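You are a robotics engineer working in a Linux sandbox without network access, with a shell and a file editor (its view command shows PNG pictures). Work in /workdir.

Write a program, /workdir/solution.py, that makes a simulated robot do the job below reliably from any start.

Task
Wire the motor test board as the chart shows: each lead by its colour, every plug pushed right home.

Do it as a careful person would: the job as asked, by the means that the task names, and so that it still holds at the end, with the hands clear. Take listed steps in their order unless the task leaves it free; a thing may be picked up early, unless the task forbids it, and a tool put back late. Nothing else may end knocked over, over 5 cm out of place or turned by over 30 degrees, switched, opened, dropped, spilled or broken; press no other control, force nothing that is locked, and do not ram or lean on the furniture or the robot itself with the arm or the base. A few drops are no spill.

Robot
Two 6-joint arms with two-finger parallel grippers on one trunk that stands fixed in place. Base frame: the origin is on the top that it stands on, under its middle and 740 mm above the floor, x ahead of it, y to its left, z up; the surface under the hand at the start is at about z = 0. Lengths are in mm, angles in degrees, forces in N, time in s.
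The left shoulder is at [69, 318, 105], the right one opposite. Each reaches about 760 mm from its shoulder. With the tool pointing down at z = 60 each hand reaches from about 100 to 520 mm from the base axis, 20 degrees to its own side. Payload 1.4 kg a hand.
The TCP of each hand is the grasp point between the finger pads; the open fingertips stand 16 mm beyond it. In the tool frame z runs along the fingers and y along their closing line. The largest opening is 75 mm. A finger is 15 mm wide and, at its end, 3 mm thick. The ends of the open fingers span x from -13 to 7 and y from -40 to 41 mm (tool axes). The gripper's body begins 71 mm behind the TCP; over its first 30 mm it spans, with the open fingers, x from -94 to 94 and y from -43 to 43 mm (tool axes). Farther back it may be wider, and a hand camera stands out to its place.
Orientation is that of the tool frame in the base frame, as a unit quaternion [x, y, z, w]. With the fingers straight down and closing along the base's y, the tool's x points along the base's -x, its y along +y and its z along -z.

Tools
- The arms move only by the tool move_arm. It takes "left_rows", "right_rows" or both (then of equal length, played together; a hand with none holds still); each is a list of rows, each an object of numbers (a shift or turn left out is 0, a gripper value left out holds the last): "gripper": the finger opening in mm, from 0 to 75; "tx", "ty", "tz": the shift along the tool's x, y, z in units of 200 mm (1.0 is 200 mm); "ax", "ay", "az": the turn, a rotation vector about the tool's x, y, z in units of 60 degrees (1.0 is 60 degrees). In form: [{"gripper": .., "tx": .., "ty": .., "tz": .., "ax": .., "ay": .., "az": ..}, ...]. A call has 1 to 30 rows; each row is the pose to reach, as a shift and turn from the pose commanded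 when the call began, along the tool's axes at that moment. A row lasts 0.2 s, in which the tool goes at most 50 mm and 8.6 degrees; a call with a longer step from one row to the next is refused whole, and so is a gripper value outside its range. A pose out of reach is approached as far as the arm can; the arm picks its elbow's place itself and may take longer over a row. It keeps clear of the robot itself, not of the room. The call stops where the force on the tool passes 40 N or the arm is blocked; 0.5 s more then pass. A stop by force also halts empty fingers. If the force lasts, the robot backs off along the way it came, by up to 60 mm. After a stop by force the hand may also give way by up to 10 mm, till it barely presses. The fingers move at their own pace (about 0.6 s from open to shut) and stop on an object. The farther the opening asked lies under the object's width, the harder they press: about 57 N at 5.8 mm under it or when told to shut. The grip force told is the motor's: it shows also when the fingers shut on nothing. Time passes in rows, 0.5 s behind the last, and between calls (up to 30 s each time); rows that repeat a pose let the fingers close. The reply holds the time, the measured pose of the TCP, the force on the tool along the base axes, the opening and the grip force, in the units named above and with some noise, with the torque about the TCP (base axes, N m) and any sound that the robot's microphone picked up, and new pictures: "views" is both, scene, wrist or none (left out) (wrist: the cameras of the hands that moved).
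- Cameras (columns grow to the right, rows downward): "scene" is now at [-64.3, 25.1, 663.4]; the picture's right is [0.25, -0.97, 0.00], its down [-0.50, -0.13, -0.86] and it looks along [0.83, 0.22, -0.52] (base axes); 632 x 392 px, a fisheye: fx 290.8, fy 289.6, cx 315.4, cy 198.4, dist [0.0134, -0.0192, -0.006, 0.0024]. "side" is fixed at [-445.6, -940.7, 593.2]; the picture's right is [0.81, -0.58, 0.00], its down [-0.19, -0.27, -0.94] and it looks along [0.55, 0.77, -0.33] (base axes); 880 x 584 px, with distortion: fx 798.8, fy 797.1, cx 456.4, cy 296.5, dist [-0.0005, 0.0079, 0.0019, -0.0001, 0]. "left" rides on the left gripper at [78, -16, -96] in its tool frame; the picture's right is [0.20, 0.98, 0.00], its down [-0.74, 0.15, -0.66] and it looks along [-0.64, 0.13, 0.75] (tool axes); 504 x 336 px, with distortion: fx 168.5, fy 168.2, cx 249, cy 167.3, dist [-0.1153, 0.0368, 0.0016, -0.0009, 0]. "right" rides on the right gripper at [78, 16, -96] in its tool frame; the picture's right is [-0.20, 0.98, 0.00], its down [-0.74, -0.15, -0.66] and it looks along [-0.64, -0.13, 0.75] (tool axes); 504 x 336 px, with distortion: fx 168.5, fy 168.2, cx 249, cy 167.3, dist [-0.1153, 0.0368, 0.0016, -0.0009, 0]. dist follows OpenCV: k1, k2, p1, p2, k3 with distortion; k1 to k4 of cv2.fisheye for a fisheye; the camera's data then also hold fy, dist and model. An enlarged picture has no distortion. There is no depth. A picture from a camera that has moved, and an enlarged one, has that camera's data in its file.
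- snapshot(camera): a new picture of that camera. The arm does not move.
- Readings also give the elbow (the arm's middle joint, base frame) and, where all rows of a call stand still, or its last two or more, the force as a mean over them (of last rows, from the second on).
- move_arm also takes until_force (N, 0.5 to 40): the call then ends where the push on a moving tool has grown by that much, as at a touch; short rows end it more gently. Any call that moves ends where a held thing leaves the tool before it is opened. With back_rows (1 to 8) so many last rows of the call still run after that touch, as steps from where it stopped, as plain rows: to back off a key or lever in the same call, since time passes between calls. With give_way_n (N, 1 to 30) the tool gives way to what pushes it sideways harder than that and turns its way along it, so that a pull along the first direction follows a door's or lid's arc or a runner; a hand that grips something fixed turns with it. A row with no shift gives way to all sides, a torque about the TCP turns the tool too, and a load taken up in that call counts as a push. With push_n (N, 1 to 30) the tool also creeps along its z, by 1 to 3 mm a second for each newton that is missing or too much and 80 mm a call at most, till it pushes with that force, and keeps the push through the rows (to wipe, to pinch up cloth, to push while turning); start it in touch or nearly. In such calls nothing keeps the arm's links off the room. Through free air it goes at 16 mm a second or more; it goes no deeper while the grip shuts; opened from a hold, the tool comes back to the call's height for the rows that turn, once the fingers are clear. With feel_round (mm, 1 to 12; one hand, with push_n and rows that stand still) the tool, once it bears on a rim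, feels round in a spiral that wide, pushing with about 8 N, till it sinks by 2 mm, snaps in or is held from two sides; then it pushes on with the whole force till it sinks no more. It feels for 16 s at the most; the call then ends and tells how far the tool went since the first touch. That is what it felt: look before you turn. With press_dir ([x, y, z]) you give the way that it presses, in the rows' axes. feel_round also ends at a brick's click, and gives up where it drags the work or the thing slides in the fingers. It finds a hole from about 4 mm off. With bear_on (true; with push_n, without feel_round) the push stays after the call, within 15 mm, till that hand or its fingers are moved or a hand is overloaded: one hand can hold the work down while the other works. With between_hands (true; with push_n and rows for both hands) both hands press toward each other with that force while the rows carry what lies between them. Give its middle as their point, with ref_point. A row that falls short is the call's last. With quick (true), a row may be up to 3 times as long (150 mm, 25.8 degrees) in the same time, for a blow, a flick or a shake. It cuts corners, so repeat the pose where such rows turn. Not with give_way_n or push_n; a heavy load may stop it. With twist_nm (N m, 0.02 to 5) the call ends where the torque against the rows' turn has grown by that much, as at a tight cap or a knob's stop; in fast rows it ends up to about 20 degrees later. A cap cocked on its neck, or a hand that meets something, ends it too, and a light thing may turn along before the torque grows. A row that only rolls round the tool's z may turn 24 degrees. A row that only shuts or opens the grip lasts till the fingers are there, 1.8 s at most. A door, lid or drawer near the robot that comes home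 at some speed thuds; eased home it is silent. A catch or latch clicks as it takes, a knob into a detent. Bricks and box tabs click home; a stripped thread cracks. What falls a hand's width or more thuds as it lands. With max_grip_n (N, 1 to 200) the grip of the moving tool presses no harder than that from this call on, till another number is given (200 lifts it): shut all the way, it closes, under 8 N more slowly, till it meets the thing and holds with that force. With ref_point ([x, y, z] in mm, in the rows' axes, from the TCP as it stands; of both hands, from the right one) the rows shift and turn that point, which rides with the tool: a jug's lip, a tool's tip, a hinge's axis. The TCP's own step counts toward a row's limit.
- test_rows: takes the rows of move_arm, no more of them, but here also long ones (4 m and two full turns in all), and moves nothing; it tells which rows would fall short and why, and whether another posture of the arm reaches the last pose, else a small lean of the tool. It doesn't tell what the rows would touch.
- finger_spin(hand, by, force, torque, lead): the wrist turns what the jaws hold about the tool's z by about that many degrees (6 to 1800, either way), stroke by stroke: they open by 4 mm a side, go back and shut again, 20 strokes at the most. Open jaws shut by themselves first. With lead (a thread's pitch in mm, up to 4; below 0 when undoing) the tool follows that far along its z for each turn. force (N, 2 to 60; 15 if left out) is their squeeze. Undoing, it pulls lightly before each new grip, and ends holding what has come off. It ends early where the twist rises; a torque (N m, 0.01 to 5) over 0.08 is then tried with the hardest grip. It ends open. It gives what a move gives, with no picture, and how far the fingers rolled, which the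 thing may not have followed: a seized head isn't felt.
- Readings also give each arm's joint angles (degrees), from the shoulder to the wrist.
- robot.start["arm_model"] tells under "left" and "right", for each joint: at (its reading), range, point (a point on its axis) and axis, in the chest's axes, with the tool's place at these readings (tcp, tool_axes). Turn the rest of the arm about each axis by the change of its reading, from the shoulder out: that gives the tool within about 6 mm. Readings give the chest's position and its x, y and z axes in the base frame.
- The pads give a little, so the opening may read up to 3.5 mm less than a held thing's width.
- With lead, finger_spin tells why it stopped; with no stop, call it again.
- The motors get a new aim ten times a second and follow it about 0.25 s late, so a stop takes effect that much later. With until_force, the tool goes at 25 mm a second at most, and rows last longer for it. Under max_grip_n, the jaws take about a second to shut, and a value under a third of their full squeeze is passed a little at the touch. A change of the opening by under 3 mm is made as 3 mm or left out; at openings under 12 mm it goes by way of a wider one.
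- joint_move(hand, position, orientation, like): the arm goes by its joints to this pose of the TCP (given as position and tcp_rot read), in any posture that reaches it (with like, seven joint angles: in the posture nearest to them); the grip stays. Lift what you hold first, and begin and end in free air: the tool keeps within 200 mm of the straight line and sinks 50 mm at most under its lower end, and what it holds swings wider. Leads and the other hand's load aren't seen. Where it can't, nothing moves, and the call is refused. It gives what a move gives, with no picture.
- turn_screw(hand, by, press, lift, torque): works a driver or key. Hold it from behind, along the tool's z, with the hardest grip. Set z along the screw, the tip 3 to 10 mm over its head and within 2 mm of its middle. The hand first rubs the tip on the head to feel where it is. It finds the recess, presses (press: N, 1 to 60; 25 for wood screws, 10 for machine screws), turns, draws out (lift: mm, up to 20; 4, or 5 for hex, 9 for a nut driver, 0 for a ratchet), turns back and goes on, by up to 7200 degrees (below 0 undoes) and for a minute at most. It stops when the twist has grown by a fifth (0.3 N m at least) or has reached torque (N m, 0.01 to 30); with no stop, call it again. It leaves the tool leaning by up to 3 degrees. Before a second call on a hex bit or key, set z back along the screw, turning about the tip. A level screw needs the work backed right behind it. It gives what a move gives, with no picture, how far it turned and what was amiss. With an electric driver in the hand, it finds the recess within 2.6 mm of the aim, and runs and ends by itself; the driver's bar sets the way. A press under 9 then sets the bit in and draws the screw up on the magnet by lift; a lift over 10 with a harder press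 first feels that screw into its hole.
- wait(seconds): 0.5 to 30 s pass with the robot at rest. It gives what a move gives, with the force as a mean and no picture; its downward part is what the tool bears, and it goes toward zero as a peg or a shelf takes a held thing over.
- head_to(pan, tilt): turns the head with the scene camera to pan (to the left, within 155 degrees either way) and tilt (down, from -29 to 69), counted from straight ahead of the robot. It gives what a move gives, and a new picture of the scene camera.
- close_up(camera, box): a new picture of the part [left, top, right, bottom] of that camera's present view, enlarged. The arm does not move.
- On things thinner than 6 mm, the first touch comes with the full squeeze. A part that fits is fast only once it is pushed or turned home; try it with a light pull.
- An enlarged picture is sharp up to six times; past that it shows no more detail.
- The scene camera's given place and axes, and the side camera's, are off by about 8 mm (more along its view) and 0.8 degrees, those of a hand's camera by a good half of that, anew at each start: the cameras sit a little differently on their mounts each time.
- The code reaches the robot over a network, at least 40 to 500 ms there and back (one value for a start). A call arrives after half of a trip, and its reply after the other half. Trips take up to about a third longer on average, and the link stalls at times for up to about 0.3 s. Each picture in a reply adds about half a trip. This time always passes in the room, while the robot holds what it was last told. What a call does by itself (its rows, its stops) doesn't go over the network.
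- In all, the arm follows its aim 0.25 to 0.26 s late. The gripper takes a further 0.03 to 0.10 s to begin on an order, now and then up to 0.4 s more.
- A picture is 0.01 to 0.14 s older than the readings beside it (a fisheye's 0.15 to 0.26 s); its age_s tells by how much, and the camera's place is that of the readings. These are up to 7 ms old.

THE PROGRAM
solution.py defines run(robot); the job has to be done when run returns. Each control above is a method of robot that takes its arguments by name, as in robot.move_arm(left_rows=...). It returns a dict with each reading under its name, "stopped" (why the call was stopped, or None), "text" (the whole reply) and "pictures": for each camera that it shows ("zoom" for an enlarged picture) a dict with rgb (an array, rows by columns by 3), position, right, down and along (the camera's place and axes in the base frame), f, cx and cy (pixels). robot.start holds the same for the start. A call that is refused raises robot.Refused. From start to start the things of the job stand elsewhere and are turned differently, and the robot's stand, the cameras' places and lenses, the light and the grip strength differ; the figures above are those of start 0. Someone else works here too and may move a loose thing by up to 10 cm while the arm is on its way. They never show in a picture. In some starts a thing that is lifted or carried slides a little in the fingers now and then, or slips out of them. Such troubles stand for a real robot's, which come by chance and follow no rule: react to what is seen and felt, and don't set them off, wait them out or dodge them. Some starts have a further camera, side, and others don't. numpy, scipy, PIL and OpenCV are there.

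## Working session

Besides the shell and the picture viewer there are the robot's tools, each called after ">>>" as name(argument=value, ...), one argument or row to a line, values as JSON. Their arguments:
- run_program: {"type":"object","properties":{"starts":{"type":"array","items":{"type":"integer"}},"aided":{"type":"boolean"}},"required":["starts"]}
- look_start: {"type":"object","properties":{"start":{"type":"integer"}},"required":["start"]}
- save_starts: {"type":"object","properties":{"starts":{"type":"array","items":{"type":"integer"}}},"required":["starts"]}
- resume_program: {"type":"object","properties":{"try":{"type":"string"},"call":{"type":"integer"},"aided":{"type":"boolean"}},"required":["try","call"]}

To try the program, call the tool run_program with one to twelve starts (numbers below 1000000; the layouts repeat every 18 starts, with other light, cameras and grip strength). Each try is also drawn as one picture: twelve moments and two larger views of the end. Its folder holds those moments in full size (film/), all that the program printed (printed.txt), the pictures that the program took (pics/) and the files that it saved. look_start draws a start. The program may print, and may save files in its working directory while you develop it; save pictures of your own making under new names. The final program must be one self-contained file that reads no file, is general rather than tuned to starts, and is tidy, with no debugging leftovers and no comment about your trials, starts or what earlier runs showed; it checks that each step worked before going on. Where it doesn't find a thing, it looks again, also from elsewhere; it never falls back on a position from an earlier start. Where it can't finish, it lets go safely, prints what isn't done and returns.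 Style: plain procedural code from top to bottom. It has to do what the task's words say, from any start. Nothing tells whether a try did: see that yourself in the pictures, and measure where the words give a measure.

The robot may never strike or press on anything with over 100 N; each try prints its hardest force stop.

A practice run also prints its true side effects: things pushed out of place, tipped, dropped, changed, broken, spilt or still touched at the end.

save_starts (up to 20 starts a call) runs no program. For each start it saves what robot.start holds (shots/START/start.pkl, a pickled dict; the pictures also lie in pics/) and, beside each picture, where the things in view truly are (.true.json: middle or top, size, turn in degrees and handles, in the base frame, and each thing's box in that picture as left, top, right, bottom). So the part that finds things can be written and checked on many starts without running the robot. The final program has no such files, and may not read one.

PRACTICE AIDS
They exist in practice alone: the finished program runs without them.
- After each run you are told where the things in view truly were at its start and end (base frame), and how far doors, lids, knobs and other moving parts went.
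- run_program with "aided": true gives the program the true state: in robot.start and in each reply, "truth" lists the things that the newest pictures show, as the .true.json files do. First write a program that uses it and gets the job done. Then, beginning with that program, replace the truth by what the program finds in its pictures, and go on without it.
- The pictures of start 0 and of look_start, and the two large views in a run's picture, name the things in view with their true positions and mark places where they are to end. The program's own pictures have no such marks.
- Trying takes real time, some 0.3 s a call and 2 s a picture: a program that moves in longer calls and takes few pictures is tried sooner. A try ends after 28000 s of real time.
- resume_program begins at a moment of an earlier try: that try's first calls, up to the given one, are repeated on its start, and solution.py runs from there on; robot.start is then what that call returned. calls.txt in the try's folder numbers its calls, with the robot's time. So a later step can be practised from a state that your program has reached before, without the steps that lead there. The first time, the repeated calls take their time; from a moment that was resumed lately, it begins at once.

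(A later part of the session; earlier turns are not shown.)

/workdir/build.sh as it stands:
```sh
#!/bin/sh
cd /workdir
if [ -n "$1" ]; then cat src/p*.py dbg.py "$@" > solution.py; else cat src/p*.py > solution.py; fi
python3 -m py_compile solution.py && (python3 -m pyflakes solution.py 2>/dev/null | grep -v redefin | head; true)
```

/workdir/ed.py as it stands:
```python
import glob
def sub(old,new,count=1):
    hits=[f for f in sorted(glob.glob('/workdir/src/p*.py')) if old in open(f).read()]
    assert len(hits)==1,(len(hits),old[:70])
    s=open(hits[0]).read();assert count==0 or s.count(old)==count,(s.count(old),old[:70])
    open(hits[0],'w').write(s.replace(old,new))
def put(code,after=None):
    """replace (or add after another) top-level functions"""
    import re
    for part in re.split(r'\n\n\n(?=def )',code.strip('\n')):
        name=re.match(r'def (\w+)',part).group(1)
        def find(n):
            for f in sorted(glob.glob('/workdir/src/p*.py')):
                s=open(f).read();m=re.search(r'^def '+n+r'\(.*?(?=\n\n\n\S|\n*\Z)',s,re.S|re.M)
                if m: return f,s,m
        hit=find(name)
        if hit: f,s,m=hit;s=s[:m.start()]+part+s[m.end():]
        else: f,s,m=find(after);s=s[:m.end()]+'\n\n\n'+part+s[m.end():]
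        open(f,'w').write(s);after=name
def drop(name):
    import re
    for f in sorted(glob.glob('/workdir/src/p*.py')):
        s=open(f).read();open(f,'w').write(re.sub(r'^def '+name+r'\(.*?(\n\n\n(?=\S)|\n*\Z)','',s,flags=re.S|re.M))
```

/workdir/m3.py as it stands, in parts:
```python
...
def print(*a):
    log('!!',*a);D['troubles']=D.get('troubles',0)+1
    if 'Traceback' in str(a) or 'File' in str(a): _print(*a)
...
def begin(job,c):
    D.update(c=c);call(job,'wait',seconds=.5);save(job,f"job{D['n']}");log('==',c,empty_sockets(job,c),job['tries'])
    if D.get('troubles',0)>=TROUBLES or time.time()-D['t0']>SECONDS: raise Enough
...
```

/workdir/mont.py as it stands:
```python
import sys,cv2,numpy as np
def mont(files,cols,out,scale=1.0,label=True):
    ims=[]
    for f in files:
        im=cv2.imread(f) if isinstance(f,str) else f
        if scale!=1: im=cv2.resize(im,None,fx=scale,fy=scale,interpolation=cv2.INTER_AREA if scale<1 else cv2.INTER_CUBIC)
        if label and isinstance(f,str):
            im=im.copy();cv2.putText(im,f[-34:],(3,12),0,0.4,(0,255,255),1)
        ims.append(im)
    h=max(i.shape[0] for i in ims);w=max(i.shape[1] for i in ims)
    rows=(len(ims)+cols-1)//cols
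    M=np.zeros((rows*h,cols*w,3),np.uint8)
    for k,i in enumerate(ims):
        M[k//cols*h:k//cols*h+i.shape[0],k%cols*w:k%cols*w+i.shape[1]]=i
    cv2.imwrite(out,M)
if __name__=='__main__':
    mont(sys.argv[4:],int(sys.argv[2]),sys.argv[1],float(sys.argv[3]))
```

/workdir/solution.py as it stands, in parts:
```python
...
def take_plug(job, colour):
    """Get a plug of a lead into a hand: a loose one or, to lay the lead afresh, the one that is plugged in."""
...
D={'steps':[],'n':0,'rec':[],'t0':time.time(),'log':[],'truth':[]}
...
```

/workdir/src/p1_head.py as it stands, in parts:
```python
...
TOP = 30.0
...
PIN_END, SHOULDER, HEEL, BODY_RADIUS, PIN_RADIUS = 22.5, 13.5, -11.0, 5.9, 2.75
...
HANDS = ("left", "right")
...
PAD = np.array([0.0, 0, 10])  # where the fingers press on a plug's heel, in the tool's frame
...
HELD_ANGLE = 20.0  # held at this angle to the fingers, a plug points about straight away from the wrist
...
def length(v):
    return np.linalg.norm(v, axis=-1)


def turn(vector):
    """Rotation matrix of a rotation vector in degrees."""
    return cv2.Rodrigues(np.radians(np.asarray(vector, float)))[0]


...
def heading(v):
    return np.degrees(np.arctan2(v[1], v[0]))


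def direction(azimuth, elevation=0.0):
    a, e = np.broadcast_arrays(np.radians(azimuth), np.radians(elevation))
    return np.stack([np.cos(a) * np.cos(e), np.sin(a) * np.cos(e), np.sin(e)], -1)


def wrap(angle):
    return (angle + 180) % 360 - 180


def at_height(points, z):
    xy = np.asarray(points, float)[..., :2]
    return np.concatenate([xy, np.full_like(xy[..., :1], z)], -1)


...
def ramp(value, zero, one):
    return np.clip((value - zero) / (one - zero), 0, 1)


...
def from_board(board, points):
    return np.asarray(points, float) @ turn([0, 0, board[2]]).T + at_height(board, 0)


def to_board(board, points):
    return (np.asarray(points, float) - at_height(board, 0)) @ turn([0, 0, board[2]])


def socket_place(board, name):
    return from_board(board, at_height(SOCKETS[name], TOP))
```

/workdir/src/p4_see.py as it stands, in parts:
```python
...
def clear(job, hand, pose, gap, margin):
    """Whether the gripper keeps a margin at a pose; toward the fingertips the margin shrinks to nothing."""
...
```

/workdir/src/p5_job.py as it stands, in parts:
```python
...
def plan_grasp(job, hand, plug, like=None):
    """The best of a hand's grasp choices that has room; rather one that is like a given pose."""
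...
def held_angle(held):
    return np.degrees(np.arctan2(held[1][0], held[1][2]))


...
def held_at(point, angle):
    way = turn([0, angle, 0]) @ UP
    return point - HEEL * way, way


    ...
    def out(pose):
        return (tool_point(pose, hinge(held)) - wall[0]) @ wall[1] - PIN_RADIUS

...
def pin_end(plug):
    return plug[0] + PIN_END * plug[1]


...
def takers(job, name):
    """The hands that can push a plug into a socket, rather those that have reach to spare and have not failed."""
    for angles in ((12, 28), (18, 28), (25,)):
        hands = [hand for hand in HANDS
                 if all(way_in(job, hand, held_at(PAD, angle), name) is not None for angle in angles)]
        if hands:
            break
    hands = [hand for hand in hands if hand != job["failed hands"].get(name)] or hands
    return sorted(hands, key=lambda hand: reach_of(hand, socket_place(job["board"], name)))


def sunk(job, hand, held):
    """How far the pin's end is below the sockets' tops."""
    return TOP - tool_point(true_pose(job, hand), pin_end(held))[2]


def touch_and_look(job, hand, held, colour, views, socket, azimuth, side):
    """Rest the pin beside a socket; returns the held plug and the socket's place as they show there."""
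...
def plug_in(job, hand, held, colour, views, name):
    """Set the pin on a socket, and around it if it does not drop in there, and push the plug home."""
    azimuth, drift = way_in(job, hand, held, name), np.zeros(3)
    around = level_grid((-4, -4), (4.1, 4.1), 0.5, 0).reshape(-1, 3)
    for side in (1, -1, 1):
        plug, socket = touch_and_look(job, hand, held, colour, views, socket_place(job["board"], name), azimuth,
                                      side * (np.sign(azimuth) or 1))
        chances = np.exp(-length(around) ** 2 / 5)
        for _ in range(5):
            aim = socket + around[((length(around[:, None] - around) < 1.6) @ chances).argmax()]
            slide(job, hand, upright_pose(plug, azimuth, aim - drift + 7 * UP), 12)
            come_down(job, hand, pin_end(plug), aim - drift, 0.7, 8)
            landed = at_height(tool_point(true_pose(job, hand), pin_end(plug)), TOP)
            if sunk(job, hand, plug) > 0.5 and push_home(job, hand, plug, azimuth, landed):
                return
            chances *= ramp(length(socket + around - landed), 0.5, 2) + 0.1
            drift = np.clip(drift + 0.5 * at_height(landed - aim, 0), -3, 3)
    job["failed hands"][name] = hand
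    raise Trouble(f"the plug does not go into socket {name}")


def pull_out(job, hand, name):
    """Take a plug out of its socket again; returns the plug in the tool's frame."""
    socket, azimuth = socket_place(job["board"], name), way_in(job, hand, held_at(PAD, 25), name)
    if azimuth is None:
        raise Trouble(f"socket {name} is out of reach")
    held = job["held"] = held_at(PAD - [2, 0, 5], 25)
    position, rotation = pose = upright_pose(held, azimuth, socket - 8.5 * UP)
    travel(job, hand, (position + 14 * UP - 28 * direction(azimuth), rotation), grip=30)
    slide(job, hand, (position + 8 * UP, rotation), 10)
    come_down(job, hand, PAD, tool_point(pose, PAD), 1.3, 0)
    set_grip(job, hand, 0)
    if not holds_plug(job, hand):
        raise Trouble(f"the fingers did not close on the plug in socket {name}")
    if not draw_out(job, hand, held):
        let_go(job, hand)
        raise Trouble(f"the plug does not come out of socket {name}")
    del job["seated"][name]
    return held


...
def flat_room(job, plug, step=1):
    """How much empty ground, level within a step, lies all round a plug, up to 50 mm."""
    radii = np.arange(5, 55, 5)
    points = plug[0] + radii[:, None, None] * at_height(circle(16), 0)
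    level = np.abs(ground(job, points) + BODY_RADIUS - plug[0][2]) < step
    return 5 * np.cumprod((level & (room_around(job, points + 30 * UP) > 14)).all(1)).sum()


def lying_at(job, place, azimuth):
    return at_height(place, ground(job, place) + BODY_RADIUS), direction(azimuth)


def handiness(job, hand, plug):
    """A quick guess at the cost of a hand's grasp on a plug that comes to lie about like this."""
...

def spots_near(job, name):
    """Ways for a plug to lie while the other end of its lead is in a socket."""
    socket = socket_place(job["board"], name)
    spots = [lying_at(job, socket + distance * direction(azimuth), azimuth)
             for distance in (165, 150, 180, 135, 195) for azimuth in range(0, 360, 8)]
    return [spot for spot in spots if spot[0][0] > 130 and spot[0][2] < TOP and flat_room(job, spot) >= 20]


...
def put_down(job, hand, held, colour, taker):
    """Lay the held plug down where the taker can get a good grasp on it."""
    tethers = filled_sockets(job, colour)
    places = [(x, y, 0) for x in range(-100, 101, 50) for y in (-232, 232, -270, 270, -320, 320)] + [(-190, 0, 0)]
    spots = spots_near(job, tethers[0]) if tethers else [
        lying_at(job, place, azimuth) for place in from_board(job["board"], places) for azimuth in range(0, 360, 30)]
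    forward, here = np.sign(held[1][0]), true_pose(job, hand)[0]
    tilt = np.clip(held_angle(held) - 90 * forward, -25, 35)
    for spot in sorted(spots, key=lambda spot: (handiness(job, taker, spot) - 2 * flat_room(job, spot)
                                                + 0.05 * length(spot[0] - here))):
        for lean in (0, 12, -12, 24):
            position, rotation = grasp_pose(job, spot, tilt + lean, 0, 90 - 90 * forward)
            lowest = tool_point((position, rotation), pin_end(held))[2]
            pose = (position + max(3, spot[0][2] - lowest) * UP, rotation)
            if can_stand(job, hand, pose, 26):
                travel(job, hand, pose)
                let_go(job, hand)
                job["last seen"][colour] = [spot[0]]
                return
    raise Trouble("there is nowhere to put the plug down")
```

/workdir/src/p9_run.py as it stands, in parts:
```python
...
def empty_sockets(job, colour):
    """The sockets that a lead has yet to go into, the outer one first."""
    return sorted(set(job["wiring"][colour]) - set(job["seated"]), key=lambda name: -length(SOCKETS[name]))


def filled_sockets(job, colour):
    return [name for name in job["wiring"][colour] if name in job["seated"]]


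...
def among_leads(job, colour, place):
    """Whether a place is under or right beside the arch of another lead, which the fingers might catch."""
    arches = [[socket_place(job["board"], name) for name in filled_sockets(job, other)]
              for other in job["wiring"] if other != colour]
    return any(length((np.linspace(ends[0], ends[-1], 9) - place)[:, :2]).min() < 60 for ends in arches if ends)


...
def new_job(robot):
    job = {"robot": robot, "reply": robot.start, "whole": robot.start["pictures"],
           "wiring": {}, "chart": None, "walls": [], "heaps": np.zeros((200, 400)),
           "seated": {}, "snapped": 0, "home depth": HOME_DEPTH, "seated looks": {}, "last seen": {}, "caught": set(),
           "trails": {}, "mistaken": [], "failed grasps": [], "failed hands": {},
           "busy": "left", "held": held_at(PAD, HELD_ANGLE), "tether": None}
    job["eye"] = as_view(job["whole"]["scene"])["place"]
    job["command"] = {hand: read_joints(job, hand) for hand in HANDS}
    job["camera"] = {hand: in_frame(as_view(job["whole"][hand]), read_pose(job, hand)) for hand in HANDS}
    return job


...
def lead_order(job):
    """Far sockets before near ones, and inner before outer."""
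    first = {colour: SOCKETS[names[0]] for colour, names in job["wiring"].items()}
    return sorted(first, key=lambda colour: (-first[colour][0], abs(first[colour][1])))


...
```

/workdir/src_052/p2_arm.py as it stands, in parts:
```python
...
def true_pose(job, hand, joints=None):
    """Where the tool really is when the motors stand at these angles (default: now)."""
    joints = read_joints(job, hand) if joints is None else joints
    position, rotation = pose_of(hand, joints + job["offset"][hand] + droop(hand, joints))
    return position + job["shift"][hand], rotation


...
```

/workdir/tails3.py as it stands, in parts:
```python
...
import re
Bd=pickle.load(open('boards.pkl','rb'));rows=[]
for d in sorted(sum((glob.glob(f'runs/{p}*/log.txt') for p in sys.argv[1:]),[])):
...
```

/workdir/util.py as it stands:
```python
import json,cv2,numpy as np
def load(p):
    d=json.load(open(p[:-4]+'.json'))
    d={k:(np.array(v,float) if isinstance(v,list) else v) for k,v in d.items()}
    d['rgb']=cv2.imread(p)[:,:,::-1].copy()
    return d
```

```bash
cd /workdir && grep -n "^def " src/p3_cam.py src/p4_see.py | awk -F'def ' '{print $2}' | tr '\n' ' '; echo; python3 - <<'E'
import re
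s=open('/workdir/src/p4_see.py').read()+open('/workdir/src/p3_cam.py').read()
for n in ('ground','room_around','clear','raised','travel','park','inspect','track_board'):
    m=re.search(r'^def %s\(.*?(?=^def |^# ---|\Z)'%n,s,re.S|re.M)
    if m: print(m[0].rstrip()+'\n')
E
```

```text
as_view(picture): to_pixel(view, points): sight(view, pixels): on_level(view, pixels, z): in_picture(view, points, border=0): sample(image, pixels): level_grid(low, high, step, z): remounted(view, error): in_frame(view, pose): out_of_frame(view, pose): close_up(job, camera, rays): ball(middle, radius): look_from_head(job, target, radius): hand_camera(job, hand, pose): look_from_hand(job, hand, points): find_discs(view, low, high): disc_middle(view, guess): socket_near(view, guess): match_pattern(discs, near=None): find_sockets(view, near): find_board(job): fingertips(gap): tip_pixels(view, gap): find_fingertips(job, hand): calibration_poses(job, hand, count): white_balance(sightings): solve_calibration(job, sightings, tips): calibrate(job): hue_saturation_value(rgb): four_corners(points): colour_name(rgb, paper): read_chart(job, view): find_chart(job): table_edge(view, azimuth, nearest): note_heaps(job, view): heap_height(job, points): ground(job, points): outside_boxes(frame, boxes, points): room_around(job, points): gripper_points(hand, gap): clear(job, hand, pose, gap, margin): find_heaps(job): survey(job): raised(job, hand, pose, height, reach=None): travel_height(job, start, end): on_tether(job, route): travel(job, hand, pose, height=None, hanging=0, **options): park(job, hand, stance=STANCES[0]): tint(view, colour, near): outline_score(view, image, middles, ways, edge): in_sight(job, view, points): best_of(score, start, spread, rounds=9, count=200): lying_plugs(job, parameters): fit_lying_plug(job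, view, image, start, edges): doubt(job, plug, colour): distinct_plugs(fits, least): find_plugs(job, view, colour, near, radius): stereo_score(views, images, middles, ways, edge): fit_plug_in_space(views, images, plug): triangulate_plugs(job, views, colour, near, radius): look_closely(job, hand, colour, pose, near, radius): look_at_board(job): remember_board(job): above_socket(job, view, image, name): track_board(job): inspect(job): 
def ground(job, points):
    """Height of the table, the board or a block under each point."""
    x, y, _ = np.moveaxis(to_board(job["board"], at_height(points, 0))[..., None], -2, 0)
    x0, x1, y0, y1, top = np.array([PLATE, *BLOCKS, *MOTORS]).T
    return (top * ((x > x0) & (x < x1) & (y > y0) & (y < y1))).max(-1)

def room_around(job, points):
    """How far each point is from the table and everything known to stand on or around it."""
    plugs = [(x - 7, x + 7, y - 7, y + 7, TOP + 45) for x, y in map(SOCKETS.get, job["seated"])]
    gaps = [outside_boxes(job["board"], [PLATE, *BLOCKS, *MOTORS, *plugs], points)]
    if job["chart"]:
        gaps.append(outside_boxes(job["chart"][0], job["chart"][1:], points))
    gaps.append(points[..., 2] - heap_height(job, points))
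    gaps += [distance - points @ normal for normal, distance in job["walls"]]
    gaps += [np.maximum(length(points[..., :2] - base[:2]) - 60, points[..., 2] - 170) for base in ARM_BASE.values()]
    gaps.append(length(points[..., :2]) - 60)
    return np.min(gaps, 0)

def clear(job, hand, pose, gap, margin):
    """Whether the gripper keeps a margin at a pose; toward the fingertips the margin shrinks to nothing."""
    outline = gripper_points(hand, gap)
    points = pose[0] + outline @ pose[1].T
    shoulder, elbow, wrist = chain(hand, joints_of(hand, pose))[1][1:4]
    room = np.minimum(room_around(job, points), length(points[:, None] - np.linspace(shoulder, elbow, 8)).min(1) - 42)
    off_the_trunk = min(reach_of(other_hand(hand), wrist), length(wrist[:2]) + 45)
    return (reach_of(hand, pose[0]) > 135 and off_the_trunk > 185 + margin
            and (room > np.minimum(margin, 0.38 * (16 - outline[:, 2])) - 1.5).all())

def raised(job, hand, pose, height, reach=None):
    """Motor angles above a pose, or moved in or out to a reach; the tool leans outward if it has to."""
    outward, z = unit(at_height(pose[0] - ARM_BASE[hand], 0)), max(height, pose[0][2])
    reach, lean = max(reach or reach_of(hand, pose[0]), min(NEAREST, 90 + 0.7 * z)), 0
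    for _ in range(60):
        place = at_height(ARM_BASE[hand] + reach * outward, z)
        joints = motor_angles(job, hand, (place, turn(lean * np.cross(outward, UP)) @ pose[1]))
        if joints[3] > JOINT_MAX[3] - 1:
            lean += 3
        elif joints[2] < JOINT_MIN[2]:
            reach -= 10
        else:
            break
    return np.clip(joints, JOINT_MIN, JOINT_MAX)

def travel(job, hand, pose, height=None, hanging=0, **options):
    """Go to a pose through free air: up, round whatever is in the way of the hand or its load, and down."""
    start, gap, routes = true_pose(job, hand), opening(job, hand), []
    height = height or max(travel_height(job, start[0], pose[0]), start[0][2], pose[0][2])
    unavoidable = 2.0 * sum(not clear(job, hand, end, gap, 25) for end in (start, pose))
    for first, last in ((None, None), (None, 380), (380, None), (240, 240), (300, 300), (380, 380)):
        stops = [raised(job, hand, end, height, reach)
                 for end, reach in ((start, None), (start, first), (pose, last), (pose, None))]
        across = [true_pose(job, hand, stops[0])]
        for here, there in zip(stops, stops[1:]):
            count = int(np.ceil(np.abs((there - here) / JOINT_STEP).max()))
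            across += [true_pose(job, hand, joints) for joints in np.linspace(here, there, count + 1)[1:]]
        route = on_tether(job, line(start, across[0], 40) + across[1:] + line(across[-1], pose, 40))
        faults = sum(1 + 5 * (not clear(job, hand, each, gap, 3)) for each in route
                     if not clear(job, hand, each, gap, 25))
        if hanging:
            faults += 0.1 * (room_around(job, np.array([each[0] for each in across]) - hanging * UP) < 70).sum()
        routes.append((faults + 0.05 * len(route), route))
        if faults <= unavoidable:
            break
    move(job, hand, min(routes, key=lambda route: route[0])[1], step=49, **options)

def park(job, hand, stance=STANCES[0]):
    azimuth, radius = -MIRROR[hand] * stance[0], stance[1]
    pose = (at_height(ARM_BASE[hand] + radius * direction(azimuth), 160), tool_rotation(azimuth, 10))
    if length(true_pose(job, hand)[0] - pose[0]) > 40:
        travel(job, hand, pose)

def inspect(job):
    """With the hands out of the way, see where the board is and, if a plug was heard to pop out, which one."""
    def change(name):
        contrast = length(looks[name] - job["empty looks"][name]).mean() + 0.1
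        return (length(looks[name] - earlier[name]).mean() if name in earlier else 0.1) / contrast

    for hand in HANDS:
        park(job, hand)
    view, image = track_board(job)
    earlier = job["seated looks"]
    looks = job["seated looks"] = {name: above_socket(job, view, image, name) for name in job["seated"]}
    for name in sorted(looks, key=change)[max(job["snapped"], 0):]:
        colour = job["seated"].pop(name)
        job["last seen"][colour] = [socket_place(job["board"], name)]
        print(f"{colour} lead: the plug has come out of socket {name}")
    job["snapped"] = len(job["seated"])

def track_board(job):
    """Follow the board if it has been shifted; returns the head's view and image of it."""
    view, image = look_at_board(job)
    board = job["board"]
    for every, spread, rounds, count in ((13, [60, 60, 10], 11, 200), (1, [1.5, 1.5, 0.5], 6, 50)):
        points, colours = (each[::every] for each in job["looks"])

        def likeness(boards):
            seen = sample(image, to_pixel(view, np.array([from_board(each, points) for each in boards])))
            return 1 - ramp(length(seen - colours), 0, 0.25).mean(1)

        board, _ = best_of(likeness, board, spread, rounds, count)
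    before, after = likeness([job["board"], board])
    if after > max(before + 0.01, 0.3) and length((board - job["board"]) * [1, 1, 2]) > 1.5:
        job["board"] = board
    return view, image
```

```bash
cd /workdir && cp -r src src_053 && python3 - <<'E'
from ed import *
sub('''    for side in (1, -1, 1):
        plug, socket = touch_and_look(job, hand, held, colour, views, socket_place(job["board"], name), azimuth,
                                      side * (np.sign(azimuth) or 1))
        chances = np.exp(-length(around) ** 2 / 5)
''','''    for side, earlier in ((1, views), (-1, []), (1, [])):
        plug, socket = touch_and_look(job, hand, held, colour, earlier, socket_place(job["board"], name), azimuth,
                                      side * (np.sign(azimuth) or 1))
        chances = np.exp(-length(around) ** 2 / 5)
        leans = itertools.cycle(np.sign(HELD_ANGLE + 2 - held_angle(plug)) * np.array([9, -18, 9]))
''')
sub('''            chances *= ramp(length(socket + around - landed), 0.5, 2) + 0.1
            drift = np.clip(drift + 0.5 * at_height(landed - aim, 0), -3, 3)
    job["failed hands"][name] = hand
''','''            off = length(socket + around - landed)
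            if sunk(job, hand, plug) > 2.5:  # the pin has found the socket but stands askew in it
                way = turn([0, next(leans), 0]) @ plug[1]
                plug, chances = (pin_end(plug) - PIN_END * way, way), np.exp(-off ** 2 / 3)
            else:
                chances *= ramp(off, 0.5, 2) + 0.1
                drift = np.clip(drift + 0.5 * at_height(landed - aim, 0), -3, 3)
    job["failed pushes"].append((hand, name))
''')
sub('''    hands = [hand for hand in hands if hand != job["failed hands"].get(name)] or hands
''','''    hands = [hand for hand in hands if job["failed pushes"].count((hand, name)) < 2] or hands
''')
sub('''rather those that have reach to spare and have not failed."""''','''rather those with reach to spare that do not keep failing."""''')
sub('''    del job["seated"][name]
    return held''','''    del job["seated"][name]
    job["failed pushes"].clear()
    return held''')
sub('''"trails": {}, "mistaken": [], "failed grasps": [], "failed hands": {},''','''"trails": {}, "put down": [], "mistaken": [], "failed grasps": [], "failed pushes": [],''')
sub('''def spots_near(job, name):
    """Ways for a plug to lie while the other end of its lead is in a socket."""
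    socket = socket_place(job["board"], name)
    spots = [lying_at(job, socket + distance * direction(azimuth), azimuth)
             for distance in (165, 150, 180, 135, 195) for azimuth in range(0, 360, 8)]
    return [spot for spot in spots if spot[0][0] > 130 and spot[0][2] < TOP and flat_room(job, spot) >= 20]
''','''def resting_places(job, colour):
    """The ways for a lead's loose plug to lie, each with a cost for how much that strains the cable."""
    tethers = [socket_place(job["board"], name) for name in filled_sockets(job, colour)]
    if not tethers:
        beside = [(x, y, 0) for x in range(-100, 101, 50) for y in (-232, 232, -270, 270, -320, 320)]
        return [(lying_at(job, place, azimuth), 0)
                for place in from_board(job["board"], beside + [(-190, 0, 0)]) for azimuth in range(0, 360, 30)]
    shapes = [(distance, 0) for distance in range(135, 196, 15)] + [(145, bend) for bend in (45, -45, 85, -85)]
    spots = [(lying_at(job, tethers[0] + distance * direction(azimuth), azimuth + bend),
              abs(bend) + 0.3 * abs(distance - 165)) for distance, bend in shapes for azimuth in range(0, 360, 8)]
    return [(spot, strain) for spot, strain in spots
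            if spot[0][0] > 130 and spot[0][2] < TOP and flat_room(job, spot) >= 20]
''')
sub('''    """Lay the held plug down where the taker can get a good grasp on it."""
    tethers = filled_sockets(job, colour)
    places = [(x, y, 0) for x in range(-100, 101, 50) for y in (-232, 232, -270, 270, -320, 320)] + [(-190, 0, 0)]
    spots = spots_near(job, tethers[0]) if tethers else [
        lying_at(job, place, azimuth) for place in from_board(job["board"], places) for azimuth in range(0, 360, 30)]
    forward, here = np.sign(held[1][0]), true_pose(job, hand)[0]
    tilt = np.clip(held_angle(held) - 90 * forward, -25, 35)
    for spot in sorted(spots, key=lambda spot: (handiness(job, taker, spot) - 2 * flat_room(job, spot)
                                                + 0.05 * length(spot[0] - here))):
''','''    """Lay the held plug down where the taker can get a good grasp on it, and not as it has lain before."""
    def cost(spot, strain):
        tried = sum(other == colour and length(spot[0] - middle) < 40 and spot[1] @ way > 0.8
                    for other, (middle, way) in job["put down"])
        return (handiness(job, taker, spot) - 2 * flat_room(job, spot) + 150 * among_leads(job, colour, spot[0])
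                + 0.05 * length(spot[0] - here) + 45 * tried + strain)

    forward, here = np.sign(held[1][0]), true_pose(job, hand)[0]
    tilt = np.clip(held_angle(held) - 90 * forward, -25, 35)
    for spot, _ in sorted(resting_places(job, colour), key=lambda place: cost(*place)):
''')
sub('''                job["last seen"][colour] = [spot[0]]
                return
''','''                job["last seen"][colour] = [spot[0]]
                job["put down"].append((colour, spot))
                return
''')
E
cat dbg.py | head -60; cat m7.py; cat off.py; ls runs/053_start41/*.pkl | tr '\n' ' '
```

```text
# ======== development only
import pickle,time,traceback,glob,os
np.set_printoptions(precision=1,suppress=True,linewidth=200)
D={'steps':[],'n':0,'rec':[],'t0':time.time(),'log':[],'truth':[]}
_call=call
def call(job,control,**kw):
    t=time.time();D['n']+=1
    r=_call(job,control,**kw)
    if r.get('truth') and r.get('pictures'): D['truth']=r['truth']
    odd=[l for l in r['text'].split('\n') if l and not l.startswith(('left','right','chest','head','clock','Picture','picture','truth'))]
    D['log'].append((D['n'],control,round(time.time()-t,1),r.get('clock'),odd))
    odd=[o[:170] for o in odd if not o.startswith('stops so far')]
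    if odd and control not in('close_up','head_to','snapshot'): log('   >>',odd,[f.name for f in traceback.extract_stack()[-7:-1] if f.name not in('g','drive','move')] if odd!=['heard: snap'] else '')
    return r
def state(job): return pickle.loads(pickle.dumps({k:v for k,v in job.items() if k not in('looks','robot','whole','heaps','reply','camera')}|{'reply':{k:v for k,v in job['reply'].items() if k!='pictures'}}))
def rec(kind,job,view=None,**kw):
    if view is not None: view=dict(view,rgb=np.uint8(np.clip(view['rgb']+.5,0,255)))
    D['rec'].append(dict(kind=kind,n=D['n'],view=view,truth=D['truth'],job=state(job),**kw))
def true_plugs(colour,near=None):
    T=[t for t in D['truth'] if t['name']==colour+' plug']
    if near is not None: T.sort(key=lambda t:length(np.array(t['centre'])-near))
    return T
def say(job,*a): print(f"[{D['n']} t{job['reply']['clock']:.0f} r{time.time()-D['t0']:.0f}]",*a)
def save(job,name):
    pickle.dump(({k:v for k,v in job.items() if k!='robot'},D['n']),open(name+'.pkl','wb'))
def restore(robot):
    for f in sorted(glob.glob('/workdir/runs/*/job*.pkl'))[::-1]:
        job,n=pickle.load(open(f,'rb'))
        if all(np.allclose(job['reply'][h+k],robot.start[h+k],atol=a) for h in HANDS for k,a in(('_position',.35),('_joint angles',.11))) and abs(job['reply']['clock']-robot.start['clock'])<1.5:
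            job={**new_job_keys(),**job,'robot':robot};D['n']=n;return job
def run(robot):
    job=new_job(robot) if robot.start['clock']<0.5 else restore(robot)
    try: main(job)
    except Exception: print(traceback.format_exc()[-300:])
    finally:
        pickle.dump((D['rec'],{k:job[k] for k in('heaps','camera')}),open('rec.pkl','wb'));pickle.dump(D['log'],open('log.pkl','wb'))
def new_job_keys():
    class R: start=pickle.load(open('/workdir/shots/0/start.pkl','rb'))
    return new_job(R)
TROUBLES=12;SECONDS=2700
import glob,pickle,time,os,sys
exec(''.join(open(f).read() for f in sorted(glob.glob('src/p*.py'))))
from util import load
from mont import mont
np.set_printoptions(precision=1,suppress=True,linewidth=200)
def draw_plug(im,view,plug,col=(255,0,255)):
    m,w=plug;side=unit(np.cross(w,m-view['place']))
    P=np.vstack([m+PLUG_ALONG[:,None]*w+PLUG_RADIUS[:,None]*side,(m+PLUG_ALONG[:,None]*w-PLUG_RADIUS[:,None]*side)[::-1]])
    cv2.polylines(im,[np.int32(np.clip(to_pixel(view,P),-9999,9999)*16)],True,col,1,16,4)
def bgr(view): return np.uint8(np.clip(view['rgb'],0,255))[:,:,::-1].copy()
def recs(run):
    for d in sorted(glob.glob(f'runs/{run}*')):
        if not os.path.exists(d+'/rec.pkl'): continue
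        R,x=pickle.load(open(d+'/rec.pkl','rb'))
        for r in R:
            r['job'].update(x);r['dir']=d[5:]
            if r['view']: r['view']['rgb']=np.float32(r['view']['rgb'])
            yield r
def tplugs(r,c): return [np.array(t['centre']) for t in r['truth'] if t['name']==c+' plug']

def draw_board(im,view,board):
    for x0,x1,y0,y1,z in [PLATE,*BLOCKS,*MOTORS]:
        P=from_board(board,np.array([[x0,y0,z],[x1,y0,z],[x1,y1,z],[x0,y1,z],[x0,y0,z]]));P=np.vstack([np.linspace(a,b,40) for a,b in zip(P,P[1:])])
        for u in to_pixel(view,P)[in_picture(view,P)]: cv2.circle(im,tuple(np.int32(u)),1,(0,255,255),-1)
def crop(im,view,p,mm,size=336):
    u=to_pixel(view,p);k=size/2/(mm*view['lens'][0,0]/length(p-view['place']));return cv2.warpAffine(im,np.array([[k,0,size/2-k*u[0]],[0,k,size/2-k*u[1]]]),(size,size))
COLOURS=[*HUES,"white","black"]
runs/053_start41/job1047.pkl runs/053_start41/job1076.pkl runs/053_start41/job1104.pkl runs/053_start41/job1130.pkl runs/053_start41/job1165.pkl runs/053_start41/job1201.pkl runs/053_start41/job1227.pkl runs/053_start41/job1252.pkl runs/053_start41/job1277.pkl runs/053_start41/job1305.pkl runs/053_start41/job182.pkl runs/053_start41/job214.pkl runs/053_start41/job246.pkl runs/053_start41/job283.pkl runs/053_start41/job342.pkl runs/053_start41/job370.pkl runs/053_start41/job426.pkl runs/053_start41/job486.pkl runs/053_start41/job554.pkl runs/053_start41/job607.pkl runs/053_start41/job638.pkl runs/053_start41/job708.pkl runs/053_start41/job737.pkl runs/053_start41/job75.pkl runs/053_start41/job759.pkl runs/053_start41/job819.pkl runs/053_start41/job854.pkl runs/053_start41/job933.pkl runs/053_start41/job988.pkl runs/053_start41/job99.pkl runs/053_start41/log.pkl runs/053_start41/rec.pkl 
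```

```bash
cd /workdir && grep -c "resting_places" src/p5_job.py && cat > t16.py <<'E'
# offline: for every layout and half-plugged lead, does put_down lead to a good grasp by a taker?
from off import *
job0,_=pickle.load(open('runs/053_start41/job75.pkl','rb'))
boards=pickle.load(open('boards.pkl','rb'))
travel=lambda *a,**k:None
let_go=lambda *a:None
for i in map(int,sys.argv[1:]):
    b=np.array(boards[i],float);out=[]
    job=dict(job0,board=b,heaps=np.zeros((200,400)),walls=[],chart=None,shift=dict.fromkeys(HANDS,np.zeros(3)),offset=dict.fromkeys(HANDS,np.zeros(6)));job['failed pushes']=[];job['seated']={}
    for c in lead_order(job):
        a,z=empty_sockets(job,c)
        job['seated'][a]=c
        T=takers(job,z);h=T[0];job['put down']=[];s=f'{c[:3]} {"".join(t[0] for t in T)}:'
        for ang in (-90,90):
            held=held_at(PAD+[14*(ang<0),0,0],ang);t=time.time()
            try:
                put_down(job,h,held,c,h);sp=job['put down'][-1][1]
                s+=f" {to_board(b,sp[0])[:2].round().astype(int).tolist()}/{wrap(heading(sp[1])-heading(sp[0]-socket_place(b,a))):.0f}={plan_grasp(job,h,sp)[0]:.0f}"
            except Trouble: s+=' NONE'
        out.append(s);job['seated'][z]=c
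    print(i,b.round(),' | '.join(out),round(time.time()-t,1),flush=True)
E
python3 -c "
import pickle;b=pickle.load(open('/workdir/boards.pkl','rb'));print(type(b),b[0])"
export OMP_NUM_THREADS=1; (python3 t16.py 0 1 2 3 5 6 > /tmp/a.txt &  python3 t16.py 9 11 12 13 15 4 > /tmp/b.txt; wait); cat /tmp/a.txt /tmp/b.txt | sed 's/, /,/g'
```

```text
2
<class 'list'> [ 3.32716297e+02  1.91931914e+02 -2.24142586e-01]Traceback (most recent call last):
  File "<string>", line 233, in call
KeyError: 'robot'

During handling of the above exception, another exception occurred:

Traceback (most recent call last):
  File "/workdir/t16.py", line 17, in <module>
    put_down(job,h,held,c,h);sp=job['put down'][-1][1]
    ~~~~~~~~^^^^^^^^^^^^^^^^
  File "<string>", line 1748, in put_down
  File "<string>", line 914, in travel
  File "<string>", line 295, in move
  File "<string>", line 282, in drive
  File "<string>", line 234, in call
KeyError: 'robot'
Traceback (most recent call last):
  File "<string>", line 233, in call
KeyError: 'robot'

During handling of the above exception, another exception occurred:

Traceback (most recent call last):
  File "/workdir/t16.py", line 17, in <module>
    put_down(job,h,held,c,h);sp=job['put down'][-1][1]
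    ~~~~~~~~^^^^^^^^^^^^^^^^
  File "<string>", line 1748, in put_down
  File "<string>", line 914, in travel
  File "<string>", line 295, in move
  File "<string>", line 282, in drive
  File "<string>", line 234, in call
KeyError: 'robot'
```

```bash
cd /workdir && sed -i 's/^travel=lambda/import off\noff.travel=lambda/; s/^let_go=lambda/off.let_go=lambda/' t16.py; export OMP_NUM_THREADS=1; (python3 t16.py 0 1 2 3 5 6 > /tmp/a.txt &  python3 t16.py 9 11 12 13 15 4 > /tmp/b.txt; wait); cat /tmp/a.txt /tmp/b.txt | sed 's/, /,/g'
```

```text
0 [333. 192.  -0.] yel l: [95,232]/0=8 [-64,25]/-0=16 | gre l: [-2,-153]/0=8 [49,-155]/0=16 | blu l: [33,257]/0=-0 [75,274]/0=-0 | whi l: [34,-257]/0=-0 [-24,-250]/0=-0 | bla l: [-199,-62]/0=-0 [-193,-197]/0=-0 | red l: [-134,243]/0=-0 [-174,220]/0=-0 0.8
1 [301. 202.   1.] yel l: [99,232]/0=8 [46,220]/0=16 | gre l: [-5,-150]/0=8 [46,-154]/0=8 | blu l: [17,246]/0=-0 [57,268]/0=-0 | whi l: [31,-255]/0=-0 [-27,-247]/0=-0 | bla l: [-163,-221]/-45=-0 [-129,-241]/-45=-0 | red l: [-131,244]/0=-0 [-131,244]/0=-0 0.7
2 [314.  47.  -6.] yel l: [104,233]/0=8 [158,228]/0=-0 | gre lr: [51,146]/0=30 [-7,-148]/0=16 | blu l: [20,248]/0=-0 [61,269]/0=-0 | whi rl: [115,-309]/0=-0 [48,-264]/0=-0 | bla lr: [-101,34]/-45=8 [-186,12]/0=-0 | red lr: [-127,245]/0=-0 [-37,251]/0=-0 0.8
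3 [341. -18.  -1.] yel lr: [91,231]/0=-0 [145,231]/0=8 | gre r: [101,-232]/0=8 [155,-229]/0=-0 | blu l: [50,265]/0=-0 [95,278]/0=-0 | whi r: [37,-259]/0=-0 [80,-275]/0=-0 | bla rl: [-108,-269]/0=-0 [-62,-273]/0=-0 | red rl: [-207,96]/0=-0 [-188,-28]/0=-0 0.7
5 [281. 229.   5.] yel l: [85,230]/0=-0 [-9,146]/0=36 | gre l: [14,-148]/0=16 [234,46]/45=-0 | blu l: [25,252]/0=-0 [67,272]/0=-0 | whi l: [22,-250]/0=-0 [-35,-237]/0=-0 | bla l: [-155,-227]/-45=-0 [-119,-245]/-45=-0 | red l: [-121,248]/0=-0 [-121,248]/0=-0 0.6
6 [334. -58.   1.] yel rl: [-28,146]/0=28 [-64,28]/0=16 | gre r: [93,-232]/0=8 [147,-230]/0=8 | blu lr: [78,275]/0=-0 [35,258]/0=-0 | whi r: [32,-256]/0=-0 [74,-274]/0=-0 | bla rl: [-114,-268]/0=-0 [-68,-273]/0=-0 | red rl: [-198,138]/0=-0 [-192,-23]/0=-0 0.7
9 [342.  -9.  -0.] yel lr: [95,232]/0=8 [149,230]/0=8 | gre rl: [96,-232]/0=8 [151,-230]/0=-0 | blu l: [54,267]/0=-0 [122,309]/0=-0 | whi r: [55,-267]/0=-0 [99,-278]/0=-0 | bla rl: [-111,-268]/0=-0 [-66,-273]/0=-0 | red rl: [-207,99]/0=-0 [-190,-25]/0=-0 0.7
11 [275. 264.   0.] yel l: [43,219]/0=16 [-3,153]/0=8 | gre l: [-3,-152]/0=8 [239,39]/45=-0 | blu l: [34,257]/0=-0 [76,274]/0=-0 | whi l: [33,-257]/0=-0 [-24,-249]/0=-0 | bla l: [-127,-242]/-45=-0 [-47,-251]/-45=-0 | red l: [-87,234]/45=-0 [-47,233]/45=-0 0.6
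12 [284. 162.   1.] yel l: [99,232]/0=8 [46,220]/0=16 | gre l: [240,37]/45=-0 [-5,-151]/0=8 | blu l: [17,246]/0=-0 [57,268]/0=-0 | whi lr: [3,-254]/0=-0 [-44,-226]/0=-0 | bla l: [-147,-232]/-45=-0 [-109,-248]/-45=-0 | red lr: [-88,269]/0=-0 [-88,269]/0=-0 0.7
13 [272. 296.   2.] yel l: [-27,148]/0=8 [36,147]/0=36 | gre l: [-6,-149]/0=8 [45,-153]/0=8 | blu l: [18,247]/0=-0 [58,269]/0=-0 | whi l: [30,-255]/0=-0 [-28,-246]/0=-0 | bla l: [-130,-241]/-45=-0 [-31,-247]/-45=-0 | red l: [-63,235]/45=-0 [-103,232]/45=-0 0.6
15 [326. 250.   4.] yel l: [81,230]/0=-0 [15,149]/0=16 | gre l: [-10,-145]/0=36 [54,147]/0=28 | blu l: [23,250]/0=-0 [64,271]/0=-0 | whi l: [25,-251]/0=-0 [-21,-231]/0=-0 | bla l: [-209,-225]/0=-0 [-196,-54]/0=-0 | red l: [-124,247]/0=-0 [-165,226]/0=-0 0.8
4 [311.  81.   5.] yel l: [85,231]/0=-0 [140,232]/0=8 | gre lr: [14,-148]/0=28 [14,-148]/0=28 | blu l: [26,252]/0=-0 [112,309]/0=-0 | whi lr: [-14,-149]/0=8 [-14,-149]/0=8 | bla lr: [-54,36]/-45=8 [-180,16]/0=-0 | red lr: [-29,249]/0=-0 [-75,270]/0=-0 0.7
```

```bash
cd /workdir && cat > m12.py <<'E'
# injected faults: a wrong held angle for black, and a forced turned put-down for red
_tl=touch_and_look
def touch_and_look(job,hand,held,colour,*a):
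    plug,s=_tl(job,hand,held,colour,*a)
    if colour=='black':
        way=turn([0,11 if filled_sockets(job,colour) else -11,0])@plug[1];plug=(pin_end(plug)-PIN_END*way,way)
    return plug,s
_np,_rp=next_plug,resting_places
def resting_places(job,c): return [p for p in _rp(job,c) if not D.get('bend') or p[1]>44]
def next_plug(job,c):
    if c=='red' and filled_sockets(job,c) and 'bend' not in D:
        begin(job,c);hand,held=take_plug(job,c);D['bend']=1
        try: put_down(job,hand,held,c,hand)
        finally: D['bend']=0
    else: _np(job,c)
TROUBLES=14;SECONDS=3300
E
export OMP_NUM_THREADS=1 && ./build.sh && python3 -m pyflakes solution.py; awk 'length>120' solution.py; ./build.sh m3.py m12.py && time python3 mock.py 050_start30 2>&1 | tail -20
```

```text
050_start30 [273.3 154.2   0.3] 12 1129 cpu 53 | yellow l80 lay[ 15 -72] w[  39 -104] lay[ 41 168] l77 w[ 39 104] | green r79 put[ -49 -269] l80 lay[  15 -148] w[  39 -104] l80 w[  39 -104] | blue l84 lay[116 263] w[ 39 104] l80 w[ 39 104] | white r73 lay[ 130 -263] w[ -56 -124] r78 w[ -56 -124] | black l78 lay[-160 -228] w[ -90 -138] l81 w[ -11 -104] | red l83 lay[-71 239] w[-70 140] l80 w[-70  60]
python3.13: No module named pyflakes
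real	0m53.264s
user	0m53.020s
sys	0m0.448s
```

>>> run_program(
  starts=[59,57,47,44],
  aided=true,
)

```text
start 59: the program ran to its end; ended at 1886 s after 1341 calls; force stops 1, the hardest at 40 N; side effects: none; picture: runs/054_start59/film.png
truly, at the start (base frame, mm): red lead middle [154.0, 804.0, 3.0]; red plug middle [145.0, 720.0, 6.0], turned 8.0 degrees; red plug middle [186.0, 727.0, 6.0], turned -171.0 degrees; black lead middle [438.0, 722.0, 3.0]; black plug middle [381.0, 660.0, 6.0], turned -29.0 degrees; black plug middle [417.0, 640.0, 6.0], turned 153.0 degrees; blue lead middle [299.0, 743.0, 3.0]; blue plug middle [289.0, 659.0, 6.0], turned 7.0 degrees; blue plug middle [330.0, 664.0, 6.0], turned -172.0 degrees; yellow lead middle [521.0, 681.0, 3.0]; yellow plug middle [471.0, 612.0, 6.0], turned -22.0 degrees; yellow plug middle [510.0, 597.0, 6.0], turned 159.0 degrees; green lead middle [389.0, -213.0, 3.0]; green plug middle [378.0, -129.0, 6.0], turned 173.0 degrees; green plug middle [419.0, -134.0, 6.0], turned -7.0 degrees; white lead middle [462.0, -288.0, 3.0]
truly, at the end (base frame, mm): red lead middle [154.0, 804.0, 3.0]; red plug middle [145.0, 720.0, 6.0], turned 8.0 degrees; red plug middle [186.0, 727.0, 6.0], turned -171.0 degrees; black lead middle [195.0, 77.0, 50.0]; black plug middle [234.0, 115.0, 44.0], turned -98.0 degrees; black plug middle [173.0, 57.0, 9.0], turned -19.0 degrees; blue lead middle [374.0, 365.0, 63.0]; blue plug middle [385.0, 364.0, 44.0], turned -142.0 degrees; blue plug middle [318.0, 317.0, 44.0], turned -57.0 degrees; yellow lead middle [377.0, 252.0, 90.0]; yellow plug middle [397.0, 289.0, 44.0], turned -114.0 degrees; yellow plug middle [325.0, 268.0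, 44.0], turned 20.0 degrees; green lead middle [402.0, 186.0, 90.0]; green plug middle [334.0, 212.0, 44.0], turned 7.0 degrees; green plug middle [409.0, 214.0, 44.0], turned -18.0 degrees; white lead middle [400.0, 114.0, 74.0]
9 seated 6 troubles 3365 s

start 57: the program ran to its end; ended at 1828 s after 1186 calls; force stops 1, the hardest at 40 N; side effects: none; picture: runs/054_start57/film.png
truly, at the start (base frame, mm): red lead middle [127.0, 495.0, 3.0]; red plug middle [112.0, 412.0, 6.0], turned 3.0 degrees; red plug middle [153.0, 415.0, 6.0], turned -175.0 degrees; black lead middle [307.0, 409.0, 3.0]; black plug middle [321.0, 325.0, 6.0], turned 23.0 degrees; black plug middle [359.0, 342.0, 6.0], turned -156.0 degrees; blue lead middle [483.0, 404.0, 3.0]; blue plug middle [453.0, 325.0, 6.0], turned -7.0 degrees; blue plug middle [495.0, 321.0, 6.0], turned 174.0 degrees; yellow lead middle [603.0, 412.0, 3.0]; yellow plug middle [567.0, 336.0, 6.0], turned -11.0 degrees; yellow plug middle [609.0, 328.0, 6.0], turned 170.0 degrees; green lead middle [438.0, -551.0, 3.0]; green plug middle [413.0, -470.0, 6.0], turned -177.0 degrees; green plug middle [455.0, -468.0, 6.0], turned 3.0 degrees; white lead middle [604.0, -550.0, 3.0]
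truly, at the end (base frame, mm): red lead middle [127.0, 495.0, 3.0]; red plug middle [112.0, 412.0, 6.0], turned 3.0 degrees; red plug middle [153.0, 415.0, 6.0], turned -175.0 degrees; black lead middle [288.0, -65.0, 55.0]; black plug middle [337.0, -32.0, 44.0], turned 107.0 degrees; black plug middle [265.0, -139.0, 44.0], turned 106.0 degrees; blue lead middle [437.0, 50.0, 87.0]; blue plug middle [454.0, 81.0, 44.0], turned 131.0 degrees; blue plug middle [380.0, 46.0, 44.0], turned 164.0 degrees; yellow lead middle [441.0, -4.0, 106.0]; yellow plug middle [453.0, 5.0, 44.0], turned 165.0 degrees; yellow plug middle [380.0, -4.0, 44.0], turned -110.0 degrees; green lead middle [437.0, -44.0, 108.0]; green plug middle [453.0, -71.0, 44.0], turned 8.0 degrees; green plug middle [379.0, -60.0, 44.0], turned -168.0 degrees; white lead middle [434.0, -120.0, 62.0]
10 seated 5 troubles 3527 s

start 47: the program ran to its end; ended at 2061 s after 1237 calls; force stops 0; side effects: none; picture: runs/054_start47/film.png
truly, at the start (base frame, mm): red lead middle [114.0, 802.0, 3.0]; red plug middle [90.0, 721.0, 6.0], turned -3.0 degrees; red plug middle [132.0, 720.0, 6.0], turned 178.0 degrees; black lead middle [305.0, 745.0, 3.0]; black plug middle [258.0, 675.0, 6.0], turned -20.0 degrees; black plug middle [298.0, 661.0, 6.0], turned 161.0 degrees; blue lead middle [391.0, 702.0, 3.0]; blue plug middle [355.0, 625.0, 6.0], turned -11.0 degrees; blue plug middle [396.0, 617.0, 6.0], turned 170.0 degrees; yellow lead middle [498.0, 742.0, 3.0]; yellow plug middle [455.0, 669.0, 6.0], turned -17.0 degrees; yellow plug middle [495.0, 658.0, 6.0], turned 164.0 degrees; green lead middle [378.0, -185.0, 3.0]; green plug middle [355.0, -103.0,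 6.0], turned -178.0 degrees; green plug middle [397.0, -103.0, 6.0], turned 1.0 degrees; white lead middle [538.0, -276.0, 3.0]
truly, at the end (base frame, mm): red lead middle [114.0, 802.0, 3.0]; red plug middle [90.0, 721.0, 6.0], turned -3.0 degrees; red plug middle [132.0, 720.0, 6.0], turned 178.0 degrees; black lead middle [202.0, 83.0, 42.0]; black plug middle [213.0, 52.0, 8.0], turned 116.0 degrees; black plug middle [226.0, 143.0, 44.0], turned 162.0 degrees; blue lead middle [360.0, 380.0, 105.0]; blue plug middle [400.0, 377.0, 44.0], turned 177.0 degrees; blue plug middle [328.0, 337.0, 44.0], turned -97.0 degrees; yellow lead middle [393.0, 283.0, 69.0]; yellow plug middle [331.0, 287.0, 44.0], turned 25.0 degrees; yellow plug middle [404.0, 301.0, 44.0], turned -65.0 degrees; green lead middle [393.0, 198.0, 81.0]; green plug middle [409.0, 225.0, 44.0], turned -32.0 degrees; green plug middle [335.0, 231.0, 44.0], turned -167.0 degrees; white lead middle [388.0, 128.0, 75.0]
9 seated 6 troubles 3451 s

start 44: the program ran to its end; ended at 1401 s after 915 calls; force stops 0; side effects: dust cloth was pushed out of place; picture: runs/054_start44/film.png
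truly, at the start (base frame, mm): red lead middle [198.0, 600.0, 3.0]; red plug middle [148.0, 531.0, 6.0], turned -22.0 degrees; red plug middle [187.0, 516.0, 6.0], turned 159.0 degrees; black lead middle [396.0, 502.0, 3.0]; black plug middle [333.0, 446.0, 6.0], turned -34.0 degrees; black plug middle [368.0, 423.0, 6.0], turned 147.0 degrees; blue lead middle [543.0, 522.0, 3.0]; blue plug middle [494.0, 453.0, 6.0], turned -22.0 degrees; blue plug middle [533.0, 438.0, 6.0], turned 159.0 degrees; yellow lead middle [508.0, 610.0, 3.0]; yellow plug middle [454.0, 546.0, 6.0], turned -26.0 degrees; yellow plug middle [492.0, 527.0, 6.0], turned 155.0 degrees; green lead middle [404.0, -451.0, 4.0]; green plug middle [427.0, -371.0, 7.0], turned -99.0 degrees; green plug middle [466.0, -392.0, 6.0], turned 149.0 degrees; white lead middle [419.0, -383.0, 3.0]
truly, at the end (base frame, mm): red lead middle [198.0, 600.0, 3.0]; red plug middle [148.0, 531.0, 6.0], turned -22.0 degrees; red plug middle [187.0, 516.0, 6.0], turned 159.0 degrees; black lead middle [396.0, 502.0, 3.0]; black plug middle [333.0, 446.0, 6.0], turned -34.0 degrees; black plug middle [368.0, 423.0, 6.0], turned 147.0 degrees; blue lead middle [543.0, 522.0, 3.0]; blue plug middle [494.0, 453.0, 6.0], turned -22.0 degrees; blue plug middle [533.0, 438.0, 6.0], turned 159.0 degrees; yellow lead middle [423.0, 98.0, 78.0]; yellow plug middle [368.0, 71.0, 44.0], turned -147.0 degrees; yellow plug middle [442.0, 73.0, 44.0], turned -52.0 degrees; green lead middle [422.0, -86.0, 42.0]; green plug middle [434.0, -2.0, 44.0], turned -17.0 degrees; green plug middle [458.0, -188.0, 14.0], turned 78.0 degrees; white lead middle [420.0, -384.0, 3.0]
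3 seated 4 troubles 3356 s
```

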